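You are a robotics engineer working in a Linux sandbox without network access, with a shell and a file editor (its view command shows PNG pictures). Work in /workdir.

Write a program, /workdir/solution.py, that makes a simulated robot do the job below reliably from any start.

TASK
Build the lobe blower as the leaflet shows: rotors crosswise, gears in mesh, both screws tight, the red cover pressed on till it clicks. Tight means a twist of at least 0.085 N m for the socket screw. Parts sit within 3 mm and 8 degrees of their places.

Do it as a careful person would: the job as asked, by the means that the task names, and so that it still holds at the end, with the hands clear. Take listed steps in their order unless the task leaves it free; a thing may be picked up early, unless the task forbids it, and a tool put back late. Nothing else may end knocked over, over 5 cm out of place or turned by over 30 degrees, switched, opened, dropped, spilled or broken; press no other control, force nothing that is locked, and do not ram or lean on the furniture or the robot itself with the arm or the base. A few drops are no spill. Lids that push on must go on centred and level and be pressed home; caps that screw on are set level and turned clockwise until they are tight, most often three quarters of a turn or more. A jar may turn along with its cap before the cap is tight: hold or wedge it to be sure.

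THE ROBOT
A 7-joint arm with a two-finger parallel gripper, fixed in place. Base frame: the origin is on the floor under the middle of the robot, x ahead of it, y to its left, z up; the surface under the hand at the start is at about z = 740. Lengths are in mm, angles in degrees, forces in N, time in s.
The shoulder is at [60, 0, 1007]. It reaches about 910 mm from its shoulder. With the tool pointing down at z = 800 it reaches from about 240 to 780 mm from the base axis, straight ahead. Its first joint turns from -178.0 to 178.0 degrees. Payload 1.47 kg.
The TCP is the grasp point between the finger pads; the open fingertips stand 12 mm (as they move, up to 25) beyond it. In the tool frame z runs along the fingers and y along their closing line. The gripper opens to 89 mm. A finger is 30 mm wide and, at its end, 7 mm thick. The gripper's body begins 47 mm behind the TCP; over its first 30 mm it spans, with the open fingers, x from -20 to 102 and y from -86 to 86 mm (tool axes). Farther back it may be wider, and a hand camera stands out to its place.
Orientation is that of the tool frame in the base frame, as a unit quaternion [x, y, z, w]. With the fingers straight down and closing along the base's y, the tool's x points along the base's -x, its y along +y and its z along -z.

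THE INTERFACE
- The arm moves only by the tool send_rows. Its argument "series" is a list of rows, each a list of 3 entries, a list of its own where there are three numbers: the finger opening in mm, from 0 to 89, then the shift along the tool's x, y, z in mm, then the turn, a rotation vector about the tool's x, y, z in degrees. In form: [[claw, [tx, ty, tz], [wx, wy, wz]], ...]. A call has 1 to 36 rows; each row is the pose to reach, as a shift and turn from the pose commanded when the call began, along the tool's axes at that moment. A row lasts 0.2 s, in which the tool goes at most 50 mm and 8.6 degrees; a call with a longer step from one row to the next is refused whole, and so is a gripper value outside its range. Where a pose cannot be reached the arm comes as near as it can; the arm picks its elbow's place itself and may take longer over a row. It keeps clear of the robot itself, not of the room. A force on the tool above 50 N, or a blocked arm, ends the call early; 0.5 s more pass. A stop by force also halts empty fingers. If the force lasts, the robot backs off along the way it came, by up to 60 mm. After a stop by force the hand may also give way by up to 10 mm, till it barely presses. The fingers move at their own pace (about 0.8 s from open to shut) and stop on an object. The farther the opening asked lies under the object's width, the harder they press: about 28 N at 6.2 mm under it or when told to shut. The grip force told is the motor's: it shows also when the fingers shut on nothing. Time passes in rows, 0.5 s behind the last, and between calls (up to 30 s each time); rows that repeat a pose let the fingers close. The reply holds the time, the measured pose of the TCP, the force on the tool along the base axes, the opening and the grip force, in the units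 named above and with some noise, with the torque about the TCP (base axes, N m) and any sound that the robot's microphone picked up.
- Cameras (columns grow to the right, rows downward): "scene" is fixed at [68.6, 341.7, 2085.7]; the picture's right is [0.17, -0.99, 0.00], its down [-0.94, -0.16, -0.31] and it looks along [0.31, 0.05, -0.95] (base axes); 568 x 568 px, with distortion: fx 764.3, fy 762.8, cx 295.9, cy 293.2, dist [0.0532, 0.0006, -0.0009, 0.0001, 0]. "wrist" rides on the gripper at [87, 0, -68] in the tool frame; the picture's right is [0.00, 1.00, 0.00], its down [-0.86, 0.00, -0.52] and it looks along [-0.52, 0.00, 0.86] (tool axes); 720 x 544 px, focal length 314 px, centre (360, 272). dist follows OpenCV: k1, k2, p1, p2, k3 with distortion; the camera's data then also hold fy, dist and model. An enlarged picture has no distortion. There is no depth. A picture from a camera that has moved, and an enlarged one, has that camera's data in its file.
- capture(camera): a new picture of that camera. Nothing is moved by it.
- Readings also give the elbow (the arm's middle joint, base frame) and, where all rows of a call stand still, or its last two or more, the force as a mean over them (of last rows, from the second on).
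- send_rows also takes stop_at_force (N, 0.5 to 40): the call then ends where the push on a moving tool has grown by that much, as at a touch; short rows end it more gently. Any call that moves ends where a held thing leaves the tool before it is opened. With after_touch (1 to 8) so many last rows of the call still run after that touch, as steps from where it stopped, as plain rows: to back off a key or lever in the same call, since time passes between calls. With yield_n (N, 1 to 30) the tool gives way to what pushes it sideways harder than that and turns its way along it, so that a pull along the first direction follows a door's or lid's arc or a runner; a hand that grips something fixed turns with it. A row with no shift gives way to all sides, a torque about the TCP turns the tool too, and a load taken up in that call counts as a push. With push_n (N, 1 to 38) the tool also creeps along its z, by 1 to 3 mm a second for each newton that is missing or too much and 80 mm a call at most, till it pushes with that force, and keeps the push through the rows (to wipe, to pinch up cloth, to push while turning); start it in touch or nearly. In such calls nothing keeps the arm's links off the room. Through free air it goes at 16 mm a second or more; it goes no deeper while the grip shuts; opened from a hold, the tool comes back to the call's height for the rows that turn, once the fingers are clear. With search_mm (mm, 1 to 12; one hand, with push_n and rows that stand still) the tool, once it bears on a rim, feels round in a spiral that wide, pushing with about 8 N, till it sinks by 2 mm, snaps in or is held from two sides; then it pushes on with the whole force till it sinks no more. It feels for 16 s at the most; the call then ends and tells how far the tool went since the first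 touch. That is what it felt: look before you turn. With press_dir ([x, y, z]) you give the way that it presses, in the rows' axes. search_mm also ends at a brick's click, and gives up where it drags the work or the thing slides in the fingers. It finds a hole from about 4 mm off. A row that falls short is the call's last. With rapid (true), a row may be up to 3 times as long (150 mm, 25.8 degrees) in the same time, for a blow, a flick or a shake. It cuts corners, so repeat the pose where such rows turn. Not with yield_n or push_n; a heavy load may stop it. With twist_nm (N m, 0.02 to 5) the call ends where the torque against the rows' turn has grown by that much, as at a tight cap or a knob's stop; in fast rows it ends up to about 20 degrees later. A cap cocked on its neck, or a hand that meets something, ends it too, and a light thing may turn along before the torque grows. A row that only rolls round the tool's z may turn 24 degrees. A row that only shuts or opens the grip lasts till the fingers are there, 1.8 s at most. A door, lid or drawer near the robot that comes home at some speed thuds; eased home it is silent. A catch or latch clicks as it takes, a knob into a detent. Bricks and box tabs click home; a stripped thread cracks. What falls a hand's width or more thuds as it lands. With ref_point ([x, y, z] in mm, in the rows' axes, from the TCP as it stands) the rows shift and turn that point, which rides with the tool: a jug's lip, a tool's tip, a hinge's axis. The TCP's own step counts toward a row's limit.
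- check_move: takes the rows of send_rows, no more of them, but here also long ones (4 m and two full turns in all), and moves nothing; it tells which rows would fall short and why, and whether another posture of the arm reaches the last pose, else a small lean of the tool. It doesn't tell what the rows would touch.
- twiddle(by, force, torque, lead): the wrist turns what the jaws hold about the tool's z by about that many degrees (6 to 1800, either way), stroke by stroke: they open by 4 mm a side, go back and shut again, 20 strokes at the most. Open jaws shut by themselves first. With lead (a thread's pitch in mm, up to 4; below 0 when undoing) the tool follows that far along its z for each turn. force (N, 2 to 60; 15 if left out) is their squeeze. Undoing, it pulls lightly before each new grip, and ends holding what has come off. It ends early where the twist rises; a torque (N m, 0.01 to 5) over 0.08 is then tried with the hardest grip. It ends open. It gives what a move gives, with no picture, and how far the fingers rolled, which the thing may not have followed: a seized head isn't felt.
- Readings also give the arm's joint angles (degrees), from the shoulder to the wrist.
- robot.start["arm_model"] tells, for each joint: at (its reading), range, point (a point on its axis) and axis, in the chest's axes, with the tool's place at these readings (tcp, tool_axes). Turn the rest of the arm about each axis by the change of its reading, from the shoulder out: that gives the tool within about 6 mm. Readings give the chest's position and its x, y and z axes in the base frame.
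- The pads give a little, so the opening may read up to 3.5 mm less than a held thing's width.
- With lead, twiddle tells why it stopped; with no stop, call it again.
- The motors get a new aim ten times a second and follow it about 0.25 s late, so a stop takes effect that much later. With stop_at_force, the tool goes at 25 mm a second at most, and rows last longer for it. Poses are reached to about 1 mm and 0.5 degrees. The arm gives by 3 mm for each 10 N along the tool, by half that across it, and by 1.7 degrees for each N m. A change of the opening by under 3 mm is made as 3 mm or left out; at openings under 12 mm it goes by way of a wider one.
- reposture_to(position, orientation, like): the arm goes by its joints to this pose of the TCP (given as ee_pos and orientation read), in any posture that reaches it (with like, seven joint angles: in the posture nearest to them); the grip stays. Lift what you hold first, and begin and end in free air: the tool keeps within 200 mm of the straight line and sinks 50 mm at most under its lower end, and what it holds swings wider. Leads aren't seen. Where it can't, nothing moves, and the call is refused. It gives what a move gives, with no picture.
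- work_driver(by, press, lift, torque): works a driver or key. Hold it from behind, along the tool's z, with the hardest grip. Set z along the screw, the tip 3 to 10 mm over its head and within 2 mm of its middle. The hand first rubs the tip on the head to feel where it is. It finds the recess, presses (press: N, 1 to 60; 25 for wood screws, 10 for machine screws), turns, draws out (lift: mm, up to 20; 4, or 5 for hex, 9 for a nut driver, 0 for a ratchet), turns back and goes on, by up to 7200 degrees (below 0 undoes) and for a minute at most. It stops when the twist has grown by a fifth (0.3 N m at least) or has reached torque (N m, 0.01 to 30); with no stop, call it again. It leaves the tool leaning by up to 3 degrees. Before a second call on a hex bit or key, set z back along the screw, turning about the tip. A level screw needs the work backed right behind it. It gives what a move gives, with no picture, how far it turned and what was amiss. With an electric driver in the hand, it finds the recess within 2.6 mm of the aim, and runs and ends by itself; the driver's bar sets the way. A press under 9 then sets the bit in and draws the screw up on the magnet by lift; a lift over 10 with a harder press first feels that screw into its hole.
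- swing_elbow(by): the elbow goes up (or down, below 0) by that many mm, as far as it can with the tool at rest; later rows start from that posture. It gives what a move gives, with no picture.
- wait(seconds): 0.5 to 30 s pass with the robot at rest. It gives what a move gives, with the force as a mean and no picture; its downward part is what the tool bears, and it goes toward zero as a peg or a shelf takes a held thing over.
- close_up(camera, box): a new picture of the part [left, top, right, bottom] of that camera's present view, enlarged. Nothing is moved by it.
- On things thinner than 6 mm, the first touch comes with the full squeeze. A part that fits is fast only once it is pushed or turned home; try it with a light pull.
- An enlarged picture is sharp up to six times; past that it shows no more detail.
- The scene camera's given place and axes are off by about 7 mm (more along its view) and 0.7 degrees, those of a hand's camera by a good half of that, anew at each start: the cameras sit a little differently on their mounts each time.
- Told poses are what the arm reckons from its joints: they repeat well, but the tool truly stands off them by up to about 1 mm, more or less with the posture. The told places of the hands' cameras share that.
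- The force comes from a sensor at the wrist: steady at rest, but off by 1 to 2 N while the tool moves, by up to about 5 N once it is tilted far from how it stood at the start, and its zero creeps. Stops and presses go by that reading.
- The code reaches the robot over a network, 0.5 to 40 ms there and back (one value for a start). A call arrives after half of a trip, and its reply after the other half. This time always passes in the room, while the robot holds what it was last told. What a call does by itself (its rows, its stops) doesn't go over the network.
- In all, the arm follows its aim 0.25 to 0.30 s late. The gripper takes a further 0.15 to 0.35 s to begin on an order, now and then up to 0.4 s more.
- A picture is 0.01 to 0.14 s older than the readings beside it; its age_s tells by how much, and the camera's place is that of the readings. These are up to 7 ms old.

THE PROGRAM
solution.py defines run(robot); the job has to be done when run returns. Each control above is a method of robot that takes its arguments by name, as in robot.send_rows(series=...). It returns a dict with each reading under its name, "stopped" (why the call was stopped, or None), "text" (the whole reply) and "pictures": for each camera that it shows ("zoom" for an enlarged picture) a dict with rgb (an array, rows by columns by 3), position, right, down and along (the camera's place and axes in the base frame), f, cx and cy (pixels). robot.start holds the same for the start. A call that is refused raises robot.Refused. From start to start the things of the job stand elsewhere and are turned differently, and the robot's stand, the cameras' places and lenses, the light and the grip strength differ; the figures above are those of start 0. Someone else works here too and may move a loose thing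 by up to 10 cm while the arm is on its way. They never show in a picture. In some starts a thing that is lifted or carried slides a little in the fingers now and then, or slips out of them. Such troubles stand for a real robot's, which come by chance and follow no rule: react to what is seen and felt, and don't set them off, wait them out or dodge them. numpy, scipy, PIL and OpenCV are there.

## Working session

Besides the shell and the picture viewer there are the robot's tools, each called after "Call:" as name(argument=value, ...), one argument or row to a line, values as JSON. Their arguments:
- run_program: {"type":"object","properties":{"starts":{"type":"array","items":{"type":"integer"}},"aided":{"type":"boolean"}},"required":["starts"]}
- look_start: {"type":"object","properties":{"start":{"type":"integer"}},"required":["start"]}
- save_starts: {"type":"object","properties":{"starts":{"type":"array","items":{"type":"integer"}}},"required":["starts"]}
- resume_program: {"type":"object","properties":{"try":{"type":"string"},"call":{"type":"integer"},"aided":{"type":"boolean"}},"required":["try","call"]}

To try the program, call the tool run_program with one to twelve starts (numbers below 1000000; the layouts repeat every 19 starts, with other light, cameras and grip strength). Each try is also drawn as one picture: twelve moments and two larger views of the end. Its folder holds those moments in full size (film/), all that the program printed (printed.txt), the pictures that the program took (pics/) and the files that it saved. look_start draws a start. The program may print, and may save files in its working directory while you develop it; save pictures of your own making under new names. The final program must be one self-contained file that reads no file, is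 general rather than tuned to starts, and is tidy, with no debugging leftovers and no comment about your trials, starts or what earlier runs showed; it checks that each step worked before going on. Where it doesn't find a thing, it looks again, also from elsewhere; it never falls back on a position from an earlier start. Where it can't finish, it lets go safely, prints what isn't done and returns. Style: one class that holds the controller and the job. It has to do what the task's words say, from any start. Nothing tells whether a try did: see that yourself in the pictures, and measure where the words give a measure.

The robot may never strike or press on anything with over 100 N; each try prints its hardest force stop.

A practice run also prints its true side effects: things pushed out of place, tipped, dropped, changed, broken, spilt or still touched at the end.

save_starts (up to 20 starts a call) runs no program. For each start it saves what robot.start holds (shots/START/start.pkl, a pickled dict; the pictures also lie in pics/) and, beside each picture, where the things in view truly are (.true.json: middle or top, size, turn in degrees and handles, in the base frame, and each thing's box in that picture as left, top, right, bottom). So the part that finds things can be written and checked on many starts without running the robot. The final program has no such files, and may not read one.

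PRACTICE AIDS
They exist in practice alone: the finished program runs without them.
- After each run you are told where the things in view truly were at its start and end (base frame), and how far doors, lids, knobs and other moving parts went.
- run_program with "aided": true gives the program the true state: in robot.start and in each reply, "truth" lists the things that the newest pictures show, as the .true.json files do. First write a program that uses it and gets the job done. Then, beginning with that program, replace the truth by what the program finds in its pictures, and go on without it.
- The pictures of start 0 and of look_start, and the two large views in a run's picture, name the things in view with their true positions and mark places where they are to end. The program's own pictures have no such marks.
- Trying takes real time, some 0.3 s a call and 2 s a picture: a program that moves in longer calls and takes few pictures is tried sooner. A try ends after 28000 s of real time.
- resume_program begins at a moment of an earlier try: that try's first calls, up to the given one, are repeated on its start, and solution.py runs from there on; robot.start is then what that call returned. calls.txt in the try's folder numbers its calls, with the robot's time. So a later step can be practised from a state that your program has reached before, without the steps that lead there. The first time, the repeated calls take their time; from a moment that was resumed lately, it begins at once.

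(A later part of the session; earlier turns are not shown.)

View /workdir/pics/m.png

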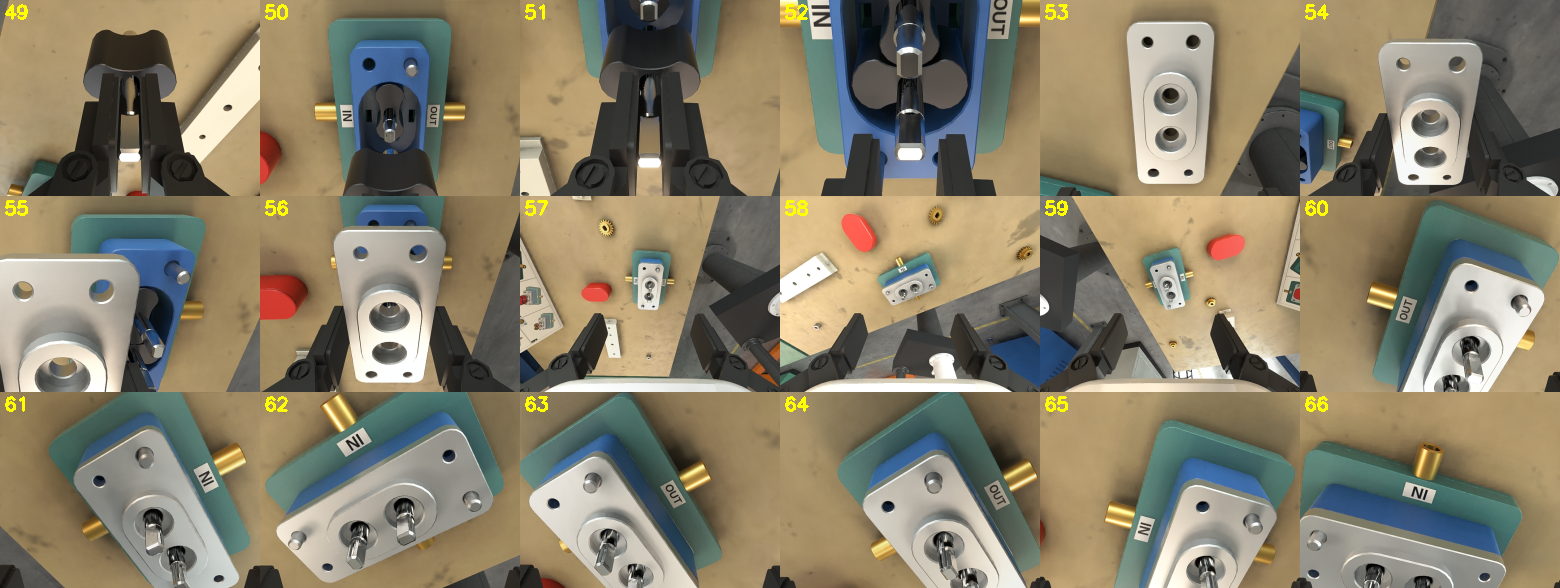

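```bash
cd /workdir; cmp solution.py dev/final_041.py && echo same; wc -l solution.py; cat src/g_job.py
```

```text
same
2126 solution.py

    # -------------------------------------------------------------------------- handling

    def attempt(self, action, *arguments, tries=10):
        """Does a step, and takes it up again from a safe pose each time that something goes wrong."""
        for count in range(1, tries + 1):
            try:
                if count > 1:
                    self.back_off()
                if count % 4 == 0:
                    self.review()
                if count > 1 and self.held:
                    self.study_grip()
                return action(*arguments)
            except self.troubles as trouble:
                if count == tries:
                    raise
                print(f"Trying again, as {trouble}.")

    def review(self):
        """Looks at all loose things again, as any of them may have been moved."""
        if self.held:
            self.put_away()
        for thing in self.others():
            if thing.kind in GRASPS and thing.seat is None:
                self.find(thing)

    def back_off(self):
        """Frees the hand and takes it up, with what it holds."""
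        self.aim = self.tool
        if not self.held:
            self.set_opening(max(self.opening, self.reply["opening"] + 6))
        self.rise()

    def fetch(self, part, seats, sweep=0):
        """Takes a part so that it can go to all these seats, by way of a handier place if need be."""
        for _ in range(12):
            if self.held:
                if self.held is part and self.hold.fits and all(
                        self.best_seat(part.kind, seat, self.grip, self.width, self.cloud(), sweep)[0] > 0
                        for seat in seats):
                    return
                self.park()
            if part.lost:
                self.find(part)
            planned, choice = part.pose, self.choose_grasp(part, seats, sweep)
            if choice is None:
                if part.cramped and (part.kind not in RACKS or tilt_of(part.pose) > 10):
                    self.drag(part)
                part.cramped = part.lost = True
                raise RuntimeError(f"there was no room to take the {part.kind}")
            grasp, self.opening = choice
            if tilt_of(part.pose) > 20:
                self.grasp(part, grasp)
                continue
            goal = part.pose @ inv(grasp.grip)
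            top = self.above(goal)
            self.travel(next(self.free([self.above(goal @ flat(z=-apart(goal, top)[0]))]), top))
            if not self.spot(part):
                self.find(part)
            elif all(np.less(apart(planned, part.pose), (3, 5))):
                self.grasp(part, grasp)
        raise RuntimeError(f"the {part.kind} couldn't be taken")

    def drag(self, part):
        """Draws a part that the fingers can't get round into the open, with their tips on its top."""
        tool, shift = self.choose_drag(part)
        self.opening = 0.0
        self.travel(self.above(tool))
        part.lost = True
        self.descend(shifted(tool, 5 * UP))
        self.press(shifted(tool, -5 * UP), 5, self.rest(), 1)
        self.straight(shifted(self.aim, shift), 4, stop_at_force=15)
        part.pose = shifted(part.pose, (self.tool - tool)[:3, 3] * (1, 1, 0))
        self.rise()

    def grasp(self, part, grasp):
        """Comes down on a part, takes hold and lifts it; for a thin one the fingertips first feel for the bench."""
        goal = part.pose @ inv(grasp.grip)
        part.failed.append(grasp.name)
        if apart(part.pose, part.home)[0] < 8 and tilt_of(part.pose) < 5:
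            part.home = flat(*part.pose[:3, 3], yaw_of(part.home))
        self.travel(self.above(goal))
        part.lost = tilt_of(part.pose) > 10
        self.descend(shifted(goal, 2 * way_up(goal)))
        self.settle(goal, 0.6)
        if self.lowest(goal, self.opening) < 1.2:
            self.straight(shifted(goal, 2 * UP))
            tare = self.rest()
            self.press(shifted(goal, -2 * UP), 2.5, tare, 0.7)
            self.ease(tare)
            self.settle(shifted(goal, (self.tool[2, 3] + 0.4 - goal[2, 3]) * UP))
        self.set_opening(0)
        if not -4.5 < self.reply["opening"] - grasp.width < 3:
            raise RuntimeError(f"the fingers missed the {part.kind}")
        self.held, self.hold, self.width, part.lost = part, grasp, grasp.width, False
        miss = (inv(self.tool) @ part.pose - grasp.grip)[:3, 3]
        self.grip = righted(part.kind, shifted(grasp.grip, miss * (1, 0, 1)), -UP)
        self.rise()
        if not self.study_grip() and grasp.fits and part.kind not in RACKS and len(part.failed) < 4:
            self.travel(self.above(goal, self.load()))
            self.set_down()
            raise RuntimeError(f"the {part.kind} isn't held as planned")

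    def holding(self, pose, foot):
        """The tool's pose that has the held part over a pose, with its foot at this height over the bench."""
        return shifted(pose, (self.table + foot - pose[2, 3]) * UP) @ inv(self.grip)

    def hover(self, pose, foot):
        """Brings the held part straight down to just over a height; tells the load on the tool there."""
        self.travel(self.above(self.holding(pose, foot + 9), self.load()))
        self.descend(self.holding(pose, foot + 9))
        self.measure_grip()
        self.descend(self.holding(pose, foot + 4))
        self.settle(self.holding(pose, foot + 3))
        return self.rest()

    def descend(self, goal):
        """Goes straight to a pose near the parts, ready to stop at a touch."""
        if self.straight(goal, 5, stop_at_force=6) and apart(self.tool, goal)[0] > 3:
            raise RuntimeError("the hand met something on its way down")

    def lower(self, pose, way):
        """Puts the held part down at a pose, feeling its way in at each gate; tells how far short it stays."""
        foot, entry = pose[2, 3] - self.table, way.entry * self.base.pose[:3, 0]
        tare = self.hover(shifted(pose, entry), [*way.gates, foot][0])
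        for index, (gate, below) in enumerate(zip(way.gates, [*way.gates[1:], foot])):
            nudge, tare = self.feel_through(shifted(pose, entry * (index == 0)), gate, way, tare)
            pose = pose @ (flat(*nudge[:3, 3]) if self.held.kind in ("rotor", "gear") else nudge)
            if gate - below > 12 and way.push < 15:
                self.straight(self.holding(pose, below + 3), 3, stop_at_force=5)
        short = self.press(self.holding(pose, foot - 1.5), way.push, tare) - 1.5
        self.ease(tare)
        return short

    def feel_through(self, pose, gate, way, tare):
        """Tries the held part at and round a pose till it passes a gate; tells the nudge that did it and the free load.

        While the part is still free of everything, the grip on it is measured afresh after each round."""
        across, outside = unit(self.grip[1, :3] * (1, 1, 0)), gate == way.gates[0]
        rounds = nudges(way.twist, across)[:4 if outside else 2] if self.hold.fits else [swings(across)]
        if self.held.kind == "cover" and not outside:
            rounds.insert(0, self.steered(tare))
        touching = False
        for index, tries in enumerate(rounds):
            if index and outside:
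                self.rise()
                self.study_grip()
                tare, touching = self.hover(pose, gate), False
            for nudge in tries:
                if not outside:
                    nudge = nudge @ frame(turn=np.degrees(np.cross(nudge[:3, 3], UP)) / way.guide)
                if touching:
                    self.straight(shifted(self.tool, 2.5 * UP))
                self.straight(self.holding(pose @ nudge, self.held.pose[2, 3] - self.table))
                through = self.holding(pose @ nudge, gate - way.depth)
                touching = self.press(through, way.feel, tare, min(way.feel / 4, 2), 170) > 1
                if not touching:
                    return nudge, tare
        raise RuntimeError(f"the {self.held.kind} doesn't go in")

    def steered(self, tare):
        """Ever smaller nudges that shift and turn the cover outwards where its rim has just borne on the boss."""
        nudge = np.eye(4)
        for size in 0.5 * 0.92 ** np.arange(14):
            yield nudge
            borne, cover = self.wrench - tare, self.held.pose
            moment = borne[3:] + np.cross((self.tool - cover)[:3, 3], borne[:3])
            x, y, _ = np.cross(UP, moment) @ cover[:3, :3] / max(borne[2], 1)
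            end = np.clip(x / PITCH, -1, 1)
            outwards = unit(np.array([x - end * PITCH, y, 0]))
            nudge = nudge @ flat(*size * outwards, size * end * outwards[1])

    def release(self):
        """Opens the fingers and takes them up and away."""
        self.held = None
        self.set_opening(self.width + 6)
        self.rise()

    def park(self):
        """Stands the held part in its rack or on the bench, lets it tip upright there, or else lays it down."""
        part = self.held
        self.study_grip()
        for tilt in (90,) if self.hold.tilt == 90 else (*TIPPING.get(part.kind, (0,)), 90):
            pose = self.parking(part, self.spots(part, tilt == 90), self.grip, self.width, tilt)
            if pose is not None:
                break
        else:
            raise RuntimeError(f"there is no place to put the {part.kind}")
        gates = [MODELS[RACKS[part.kind]].height] if part.kind in RACKS and not tilt else []
        if gates:
            hole = SimpleNamespace(kind=HOLES[part.kind], pose=flat(*pose[:2, 3], self.table + gates[0]))
            self.travel(self.above(pose @ inv(self.grip), self.load()))
            self.spot(hole)
            pose = shifted(pose, (hole.pose - pose)[:3, 3] * (1, 1, 0))
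        if self.lower(pose, way_in(gates, 3 if self.hold.fits else 2.5, 4)) > 4:
            raise RuntimeError(f"the {part.kind} doesn't come down")
        part.pose, part.lost = pose, tilt > 0
        self.release()

    def put_away(self):
        """Parks the held part or, if that fails, sets it down over the nearest free spot."""
        try:
            self.park()
        except self.troubles:
            self.back_off()
            if self.held:
                azimuth, radius = polar([*self.spots(self.held), self.tool][0])[:2]
                self.travel(self.above(from_polar(azimuth, radius, self.table, polar(self.tool)[3]), self.load()))
                self.set_down()

    def set_down(self):
        """Lets the held part go on whatever is under it."""
        self.aim = self.tool
        self.straight(shifted(self.tool, -self.lowest(self.tool, self.width, self.load()) * UP), 5, stop_at_force=4)
        self.held.lost = True
        self.release()

    # -------------------------------------------------------------------------- building

    def sight_base(self, tool):
        """Measures the base afresh from where it shows well, near the pose in which the hand is to work."""
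        ahead = heading(yaw_of(tool))
        tool = self.above(shifted(tool, (self.base.pose[:3, 3] - tool[:3, 3]) * (1, 1, 0)), self.load())
        poses = [shifted(tool, x * ahead + y * np.cross(UP, ahead) + rise * UP)
                 for x, y, rise in product((70, 10, -50, -100), (0, 55, -55, 110, -110), (8, 25))]
        poses.sort(key=lambda pose: apart(pose, shifted(tool, -50 * ahead))[0] / 12
                   - (8 if self.held else 3) * np.log1p(self.outlook(self.base, pose)))
        for pose in islice(self.free(poses), 2):
            self.travel(pose)
            if self.spot(self.base):
                break
        else:
            self.find(self.base, self.tool[2, 3] - self.table + 40)

    def seat_for(self, seat, sweep=0):
        """The pose in which the held part best goes to a seat on the base, after a fresh look at the base."""
        for fresh in (False, True):
            goal = self.base.pose @ seat
            worth, pose = self.best_seat(self.held.kind, goal, self.grip, self.width, self.cloud(), sweep)
            if worth < 0:
                raise RuntimeError(f"the {self.held.kind} can't reach its place as it is held")
            if not fresh:
                self.sight_base(pose @ inv(self.grip))
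        return pose

    def install(self, step):
        """Puts a part in its place on the base, presses it home and makes sure that it sits there."""
        if step.part is None:
            step.part = min((thing for thing in self.things if thing.kind == step.kind and thing.seat is None),
                            key=lambda thing: (thing.lost, apart(thing.pose, self.base.pose)[0]))
        part = step.part
        step.doubts += part.seat is not None
        if step.doubts > 1:
            self.sight_base(self.tool)
            part.lost, step.doubts = not np.isfinite(self.standing(part, step.seat)), 0
            if part.lost or step.kind != "screw":
                part.seat = None
        if part.seat is None:
            self.fetch(part, [self.base.pose @ step.drop])
            pose = self.seat_for(step.drop)
            self.clicked = False
            short = self.lower(pose, step.way)
            if short > 1.5 and step.kind != "screw" and step.press_at is None:
                if short > 10 or self.standing(part, step.seat) > PLAY.get(step.kind, 1.3):
                    raise RuntimeError(f"the {step.kind} doesn't go home")
                short = 0
            if step.kind == "casing":
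                self.draw_near()
            part.seat = step.seat
            part.pose = self.base.pose @ shifted(step.drop, max(short, 0) * UP)
            self.release()
        if step.kind in ("bearing", "dowel"):
            return self.press_home(part, step.press_at)
        if step.kind == "screw":
            return self.run_down(part)
        if self.sits(part):
            return
        if step.press_at is not None:
            self.press_home(part, step.press_at)
        if step.press_at is None or not self.sits(part):
            raise RuntimeError(f"the {step.kind} doesn't sit in its place")

    def draw_near(self):
        """Slides the base by the casing towards the robot, if the far screw would be out of the key's reach."""
        azimuth, radius = max((polar(self.base.pose @ flat(*hole))[:2] for hole in SCREW_HOLES), key=lambda p: p[1])
        cloud = self.cloud(*(thing for thing in self.things if thing is self.base or thing.seat is not None))
        for way in np.arange(min(radius - 660, 42), 8, -5):
            shift = -way * heading(azimuth)
            if gap(moved(inv(shifted(self.base.pose, shift)), cloud), MODELS["base"].solids).min() > 12:
                start = self.tool
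                for _ in range(2):
                    left = shift - (self.tool - start)[:3, 3] * (1, 1, 0)
                    self.straight(shifted(self.aim, left), 3, stop_at_force=35)
                self.straight(self.tool)
                self.move_base(shifted(self.base.pose, (self.tool[:3, 3] - start[:3, 3]) * (1, 1, 0)))
                return

    def standing(self, part, seat):
        """How far over a seat on the base a part shows from where the hand is; infinite if it doesn't show."""
        seat = self.base.pose @ seat
        view = self.close_up(part, 12)
        rises = np.arange(-2, 16, 0.5)
        rise = rises[match(view, self.eye, part.kind, seat, rises[:, None] * UP, 0.5)[0].argmax()]
        spread = (0.4, 0.4, 2, 0.3, 0.3, 1)
        pose, agree = max((fit([view], self.eye, part.kind, shifted(seat, start * UP), spread, (1.5, 0.7))
                           for start in (rise, 0)), key=lambda found: found[1])
        return pose[2, 3] - seat[2, 3] if agree > 0.45 else np.inf

    def sits(self, part):
        """Whether a part shows in its place; the cover also has to have clicked."""
        if part.kind == "cover" and not self.clicked:
            return False
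        rise, play = self.standing(part, part.seat), PLAY.get(part.kind, 1.3)
        if rise > play:
            self.sight_base(self.tool)
            rise = min(rise, self.standing(part, part.seat))
        if np.isfinite(rise):
            part.pose = self.base.pose @ shifted(part.seat, rise * (rise > play) * UP)
        return rise <= play

    def over(self, part, height, yaw, opening):
        """The upright tool pose with the fingertips on a part's axis, this high over the bench."""
        height += self.table + self.felt_over_seen + fingertip(opening)
        return flat(*part.pose[:2, 3], height, yaw) @ FINGERS_DOWN

    def feel_base(self):
        """Touches the top of the base to learn how far the heights that the camera tells are off at the fingertips."""
        self.sight_base(from_polar(*polar(self.base.pose)[:3], polar(self.tool)[3]))
        self.felt_over_seen += self.press_on(SimpleNamespace(kind="base", pose=self.base.pose, seat=np.eye(4)), 15)

    def press_on(self, part, force, aside=0):
        """Presses on a part with the shut fingers, that far outside its axis; tells how far over its seat it stays."""
        goal = self.over(part, part.seat[2, 3] + MODELS[part.kind].height, yaw_of(self.tool), 0)
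        goal = goal @ flat(np.copysign(aside, (part.pose - self.base.pose)[:3, 3] @ goal[:3, 0]))
        near = shifted(goal, (max(part.pose[2, 3] - self.table - part.seat[2, 3], 0) + 4) * UP)
        self.opening = 0.0
        self.travel(self.above(goal))
        self.rest()
        self.straight(near, 5, stop_at_force=5)
        self.settle(self.aim)
        tare = self.rest()
        self.press(shifted(goal, 0.5 * UP), force, tare, 1.3)
        if part.kind != "cover" or self.clicked:
            force = min(self.wrench[2] - tare[2] + 6, force)
        short = self.press(shifted(goal, -2.5 * UP), force, tare, 1.3) - 2.5
        missing = short < -2 and self.wrench[2] - tare[2] < 3
        self.ease(tare)
        part.pose = self.base.pose @ shifted(part.seat, max(short, 0) * UP)
        self.rise()
        if missing:
            raise RuntimeError(f"the {part.kind} isn't felt in its place")
        return short

    def press_home(self, part, aside):
        if self.press_on(part, 44, aside) > 1.5:
            raise RuntimeError(f"the {part.kind} doesn't bear on its seat")

    # ---------------------------------------------------------------------------- screws

    def roll(self, pose_at, start, end, **options):
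        """Runs through the poses for angles from start to end, which differ by a turn about the tool's z."""
        angles = np.linspace(start, end, int(abs(end - start) / 22) + 2)
        return self.send([pose_at(angle) for angle in (*angles[1:], end)], **options)

    def run_down(self, screw):
        """Turns a screw in till its head is down, feeling before and after how high it stands."""
        left = self.press_on(screw, 5)
        if left > 6.5:
            screw.seat = None
            raise RuntimeError("the screw stands beside its thread")
        if not self.spin(screw, left) or self.press_on(screw, 5) > 1:
            raise RuntimeError("the screw's head isn't down")

    def spin(self, screw, left):
        """Turns a screw with the fingers, opening them only where they clear the boss; tells whether it came to a stop.

        left is how far it has to go, at a millimetre a turn."""
        side = yaw_of(self.base.pose) + np.degrees(np.arctan2(SCREW_HOLES[1][1], SCREW_HOLES[1][0] - PITCH))
        strokes = [(stroke, start) for stroke, start in product((90, 180, 270), side + np.arange(0, 360, 90))
                   if self.can_turn([self.over(screw, 84, start - part, 10) for part in range(0, stroke + 1, 45)])]
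        if not strokes:
            raise RuntimeError("the screw is out of the fingers' reach")
        stroke, start = max(strokes)
        self.opening = 16.0
        self.travel(self.above(self.over(screw, 84, start, 10)))
        stops = 0
        while stops < 2 and left > -2.5:
            height = 73.2 + np.clip(left - 1.8, 0, 4)
            self.straight(self.over(screw, height, start, 10), 4, stop_at_force=8)
            self.settle(self.over(screw, height, start, 10), 0.6)
            self.set_opening(0)
            if not 6 < self.reply["opening"] < 13:
                raise RuntimeError("the fingers missed the screw")
            stopped = self.roll(lambda angle: self.over(screw, max(height - (start - angle) / 360, 73), angle, 10),
                                start, start - stroke, twist_nm=0.06)
            turned = (start + 5 - yaw_of(self.tool)) % 360 - 5
            left, stops = left - turned / 360, stops + 1 if stopped and turned < 90 else int(stopped)
            self.set_opening(16)
            self.straight(self.over(screw, 84, start - turned, 10))
            self.roll(lambda angle: self.over(screw, 84, angle, 10), start - turned, start)
        self.rise()
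        return stops == 2

    @staticmethod
    def can_turn(poses):
        arms = [posture(pose) for pose in poses]
        return all(arms) and abs(np.diff([arm.joints[6] for arm in arms])).max() < 180

    def tighten(self, step):
        """Sets the key into a screw's head and turns it clockwise till the screw is tight."""
        sockets = [self.base.pose @ shifted(part.seat, 56 * UP) for part in self.things if part.kind == "screw"]
        self.fetch(self.the("key"), sockets, KEY_SWEEP)
        for tries in nudges(0, heading(90)):
            seat = self.seat_for(shifted(step.seat, 56 * UP), KEY_SWEEP)
            for nudge in tries:
                tare = self.hover(seat @ nudge, 77)
                self.press(self.holding(seat @ nudge, 70), 6, tare, 1.5)
                tight = self.stroke()
                self.rise()
                if tight:
                    return
        raise RuntimeError("the key doesn't take the screw")

    def stroke(self):
        """Turns the key clockwise through its sweep; tells whether it met a tight screw.

        The sensor's zero wanders as the hand turns, so a twist counts only if it falls off on the way back."""
        free, turned = self.turn_key(0), 0
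        while turned < KEY_SWEEP:
            peak, turned = self.turn_key(-4), turned + 4
            if peak - free > TIGHT:
                free, last = peak, np.inf
                while last - free > 15:
                    last, free, turned = free, self.turn_key(4), turned - 4
                    if peak - free > 0.75 * TIGHT:
                        return True
        self.turn_key(4)
        return False

    def turn_key(self, angle):
        """Turns the key about its bit and tells the twist on it."""
        axis = flat(*self.held.pose[:3, 3])
        goal = axis @ flat(yaw=angle) @ inv(axis) @ self.aim
        self.send([between(self.aim, goal, 0.5)] + [goal] * 3)
        return self.wrench[5] + np.cross(self.tool[:3, 3] - axis[:3, 3], self.wrench[:3])[2]

    def put_back(self):
        """Returns the key to its rack."""
        key = self.the("key")
        self.fetch(key, [key.home])
        self.park()

    # ------------------------------------------------------------------------------- run

    def build(self):
        """Does the whole job; where it can't, it lets go and prints what is left."""
        lower_works, screws, upper_works = plan()
        tasks = [("find the parts", self.survey, ()), ("feel the base", self.feel_base, ())]
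        tasks += [(f"fit a {step.kind}", self.install, (step,)) for step in lower_works + screws]
        tasks += [("tighten a screw", self.tighten, (step,)) for step in screws]
        tasks += [("put the key back", self.put_back, ())]
        tasks += [(f"fit a {step.kind}", self.install, (step,)) for step in upper_works]
        for index, (_, action, arguments) in enumerate(tasks):
            try:
                self.attempt(action, *arguments)
            except self.troubles as trouble:
                print(f"Giving up, as {trouble}. Not done: {', '.join(task[0] for task in tasks[index:])}.")
                break
        else:
            print("The blower is built.")
        self.withdraw()

    def withdraw(self):
        """Puts down what is still held and takes the hand clear."""
        for action in (self.back_off, self.put_away, self.set_down):
            try:
                if self.held or action == self.back_off:
                    action()
            except self.troubles as trouble:
                print(f"Letting go another way, as {trouble}.")
        self.straight(shifted(self.tool, 60 * UP))
```

```bash
cd /workdir; cat dev/ends.py; ls -d */042_start* 042_start* 2>/dev/null; python3 dev/ends.py 042_start113 042_start115 042_start116 042_start117; for r in $(find . -maxdepth 2 -type d \( -name '041_start*' -o -name '042_start*' \) | sort); do echo "== $r"; cat $r/printed.txt; done
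```

```text
import sys,glob,cv2,numpy as np
rows=[]
for run in sys.argv[1:]:
    d=glob.glob(f'/workdir/runs/{run}')[0]; fs=sorted([f for f in glob.glob(d+'/pics/*.png') if '/000_' not in f],key=lambda f:int(f.split('/')[-1].split('_')[0]))
    ims=[cv2.imread(f) for f in fs]
    red=[((i[...,2].astype(int)>1.9*i[...,1].astype(int))&(i[...,2]>70)).mean() for i in ims]
    k=len(fs)-1
    while max(red[k-2:k])>.06: k-=1
    pick=[k-4,k-1,k+2,len(fs)-1]
    row=[cv2.resize(ims[min(j,len(fs)-1)],(360,272),interpolation=cv2.INTER_AREA) for j in pick]; cv2.putText(row[0],run[-3:],(4,20),0,.7,(0,255,255),2); rows.append(np.hstack(row))
cv2.imwrite('/workdir/pics/m.png',np.vstack(rows))
runs/042_start113
runs/042_start114
runs/042_start115
runs/042_start116
runs/042_start117
== ./runs/041_start108
Trying again, as the dowel slipped out of the fingers.
The blower is built.
== ./runs/041_start109
The blower is built.
== ./runs/041_start110
The blower is built.
== ./runs/041_start111
Trying again, as the gear couldn't be taken.
The blower is built.
== ./runs/041_start112
Trying again, as the bearing slipped out of the fingers.
The blower is built.
== ./runs/042_start113
Trying again, as the fingers missed the head plate.
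The blower is built.
== ./runs/042_start114
Trying again, as the head plate slipped out of the fingers.
Trying again, as there was no room to take the head plate.
Trying again, as there is no way to get at the head plate.
Trying again, as there is no way to get at the head plate.
Trying again, as there is no way to get at the head plate.
Trying again, as there is no way to get at the head plate.
Trying again, as there is no way to get at the head plate.
Trying again, as there is no way to get at the head plate.
Trying again, as there is no way to get at the head plate.
Giving up, as there is no way to get at the head plate. Not done: fit a head plate, fit a screw, fit a screw, tighten a screw, tighten a screw, put the key back, fit a bearing, fit a bearing, fit a gear, fit a gear, fit a cover.
== ./runs/042_start115
Trying again, as the fingers missed the bearing.
Trying again, as the dowel slipped out of the fingers.
Trying again, as there was no room to take the dowel.
Trying again, as the casing slipped out of the fingers.
Trying again, as the gear slipped out of the fingers.
The blower is built.
== ./runs/042_start116
The blower is built.
== ./runs/042_start117
Trying again, as the fingers missed the bearing.
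The blower is built.
```

```bash
cd /workdir; python3 -m py_compile solution.py && echo compiles; grep -nE "open\(|pickle|truth|imwrite|imread|np\.(load|save)|json|time\.sleep" solution.py; echo "--- imports"; grep -nE "^(import|from) " solution.py; echo "--- classes"; grep -nE "^class |^def run" solution.py; echo "--- prints"; grep -n "print(" solution.py; echo "--- trial words"; grep -niE "start [0-9]|trial|earlier run|debug|todo" solution.py
```

```text
compiles
--- imports
6:import re
7:from functools import lru_cache
8:from itertools import islice, product
9:from types import SimpleNamespace
11:import cv2
12:import numpy as np
13:from numpy.linalg import inv, norm
14:from scipy.ndimage import gaussian_filter1d
15:from scipy.optimize import least_squares
16:from scipy.spatial import cKDTree
17:from scipy.spatial.transform import Rotation
--- classes
1038:class BlowerBuilder:
2125:def run(robot):
--- prints
1658:                print(f"Trying again, as {trouble}.")
2108:                print(f"Giving up, as {trouble}. Not done: {', '.join(task[0] for task in tasks[index:])}.")
2111:            print("The blower is built.")
2121:                print(f"Letting go another way, as {trouble}.")
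--- trial words
```

View /workdir/pics/m.png

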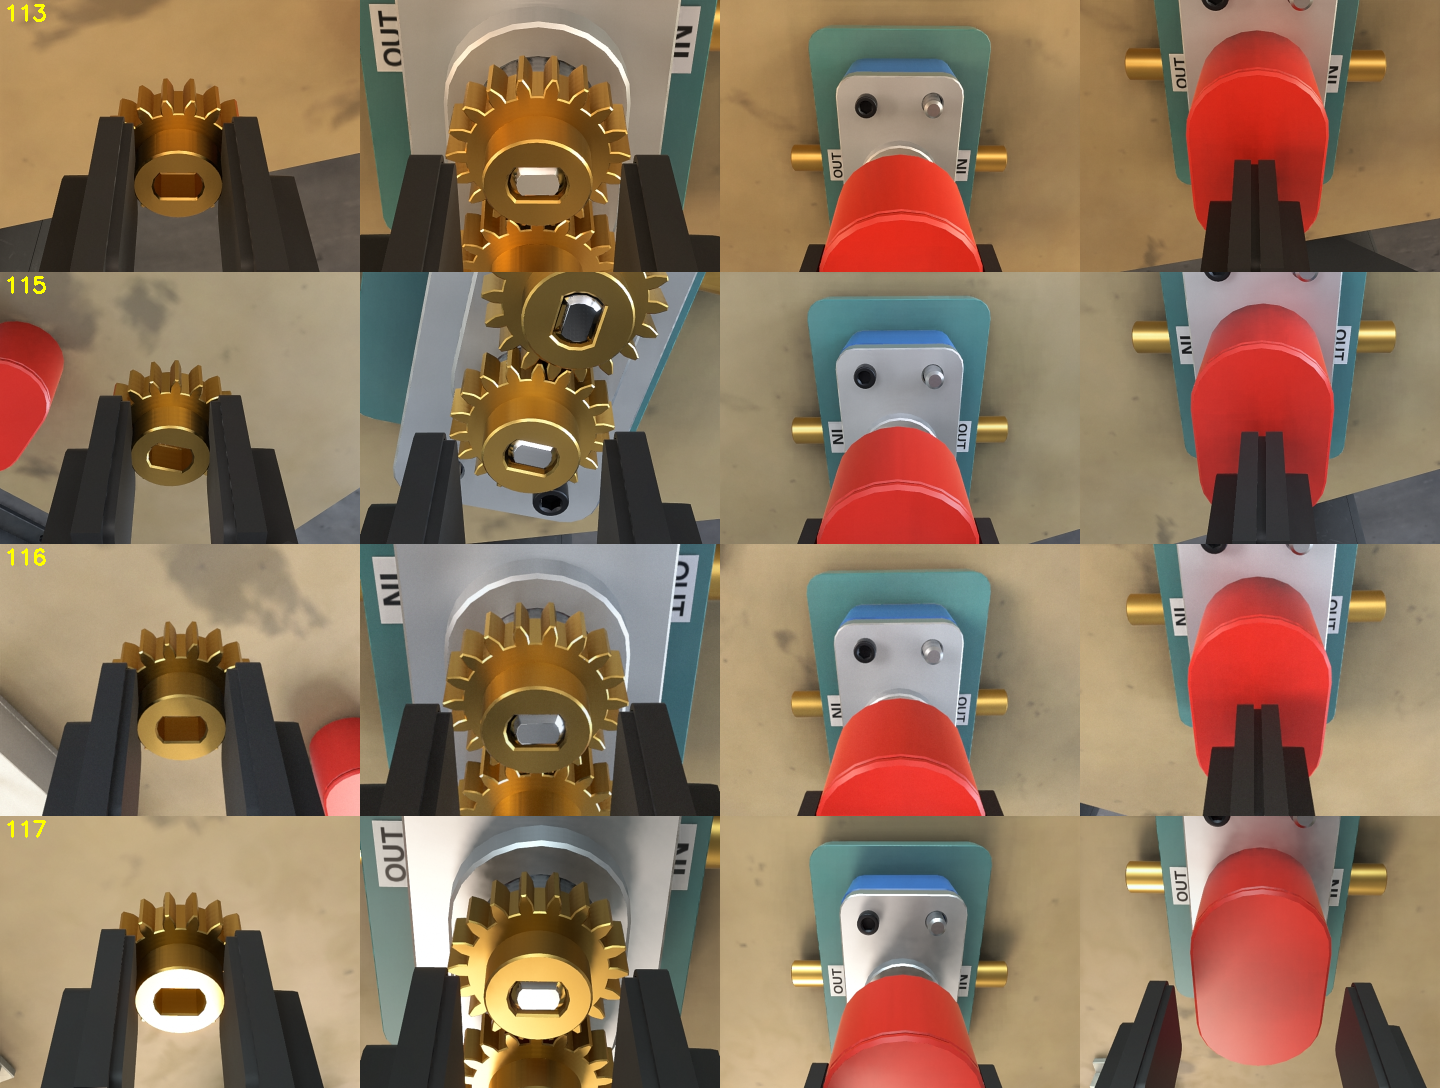

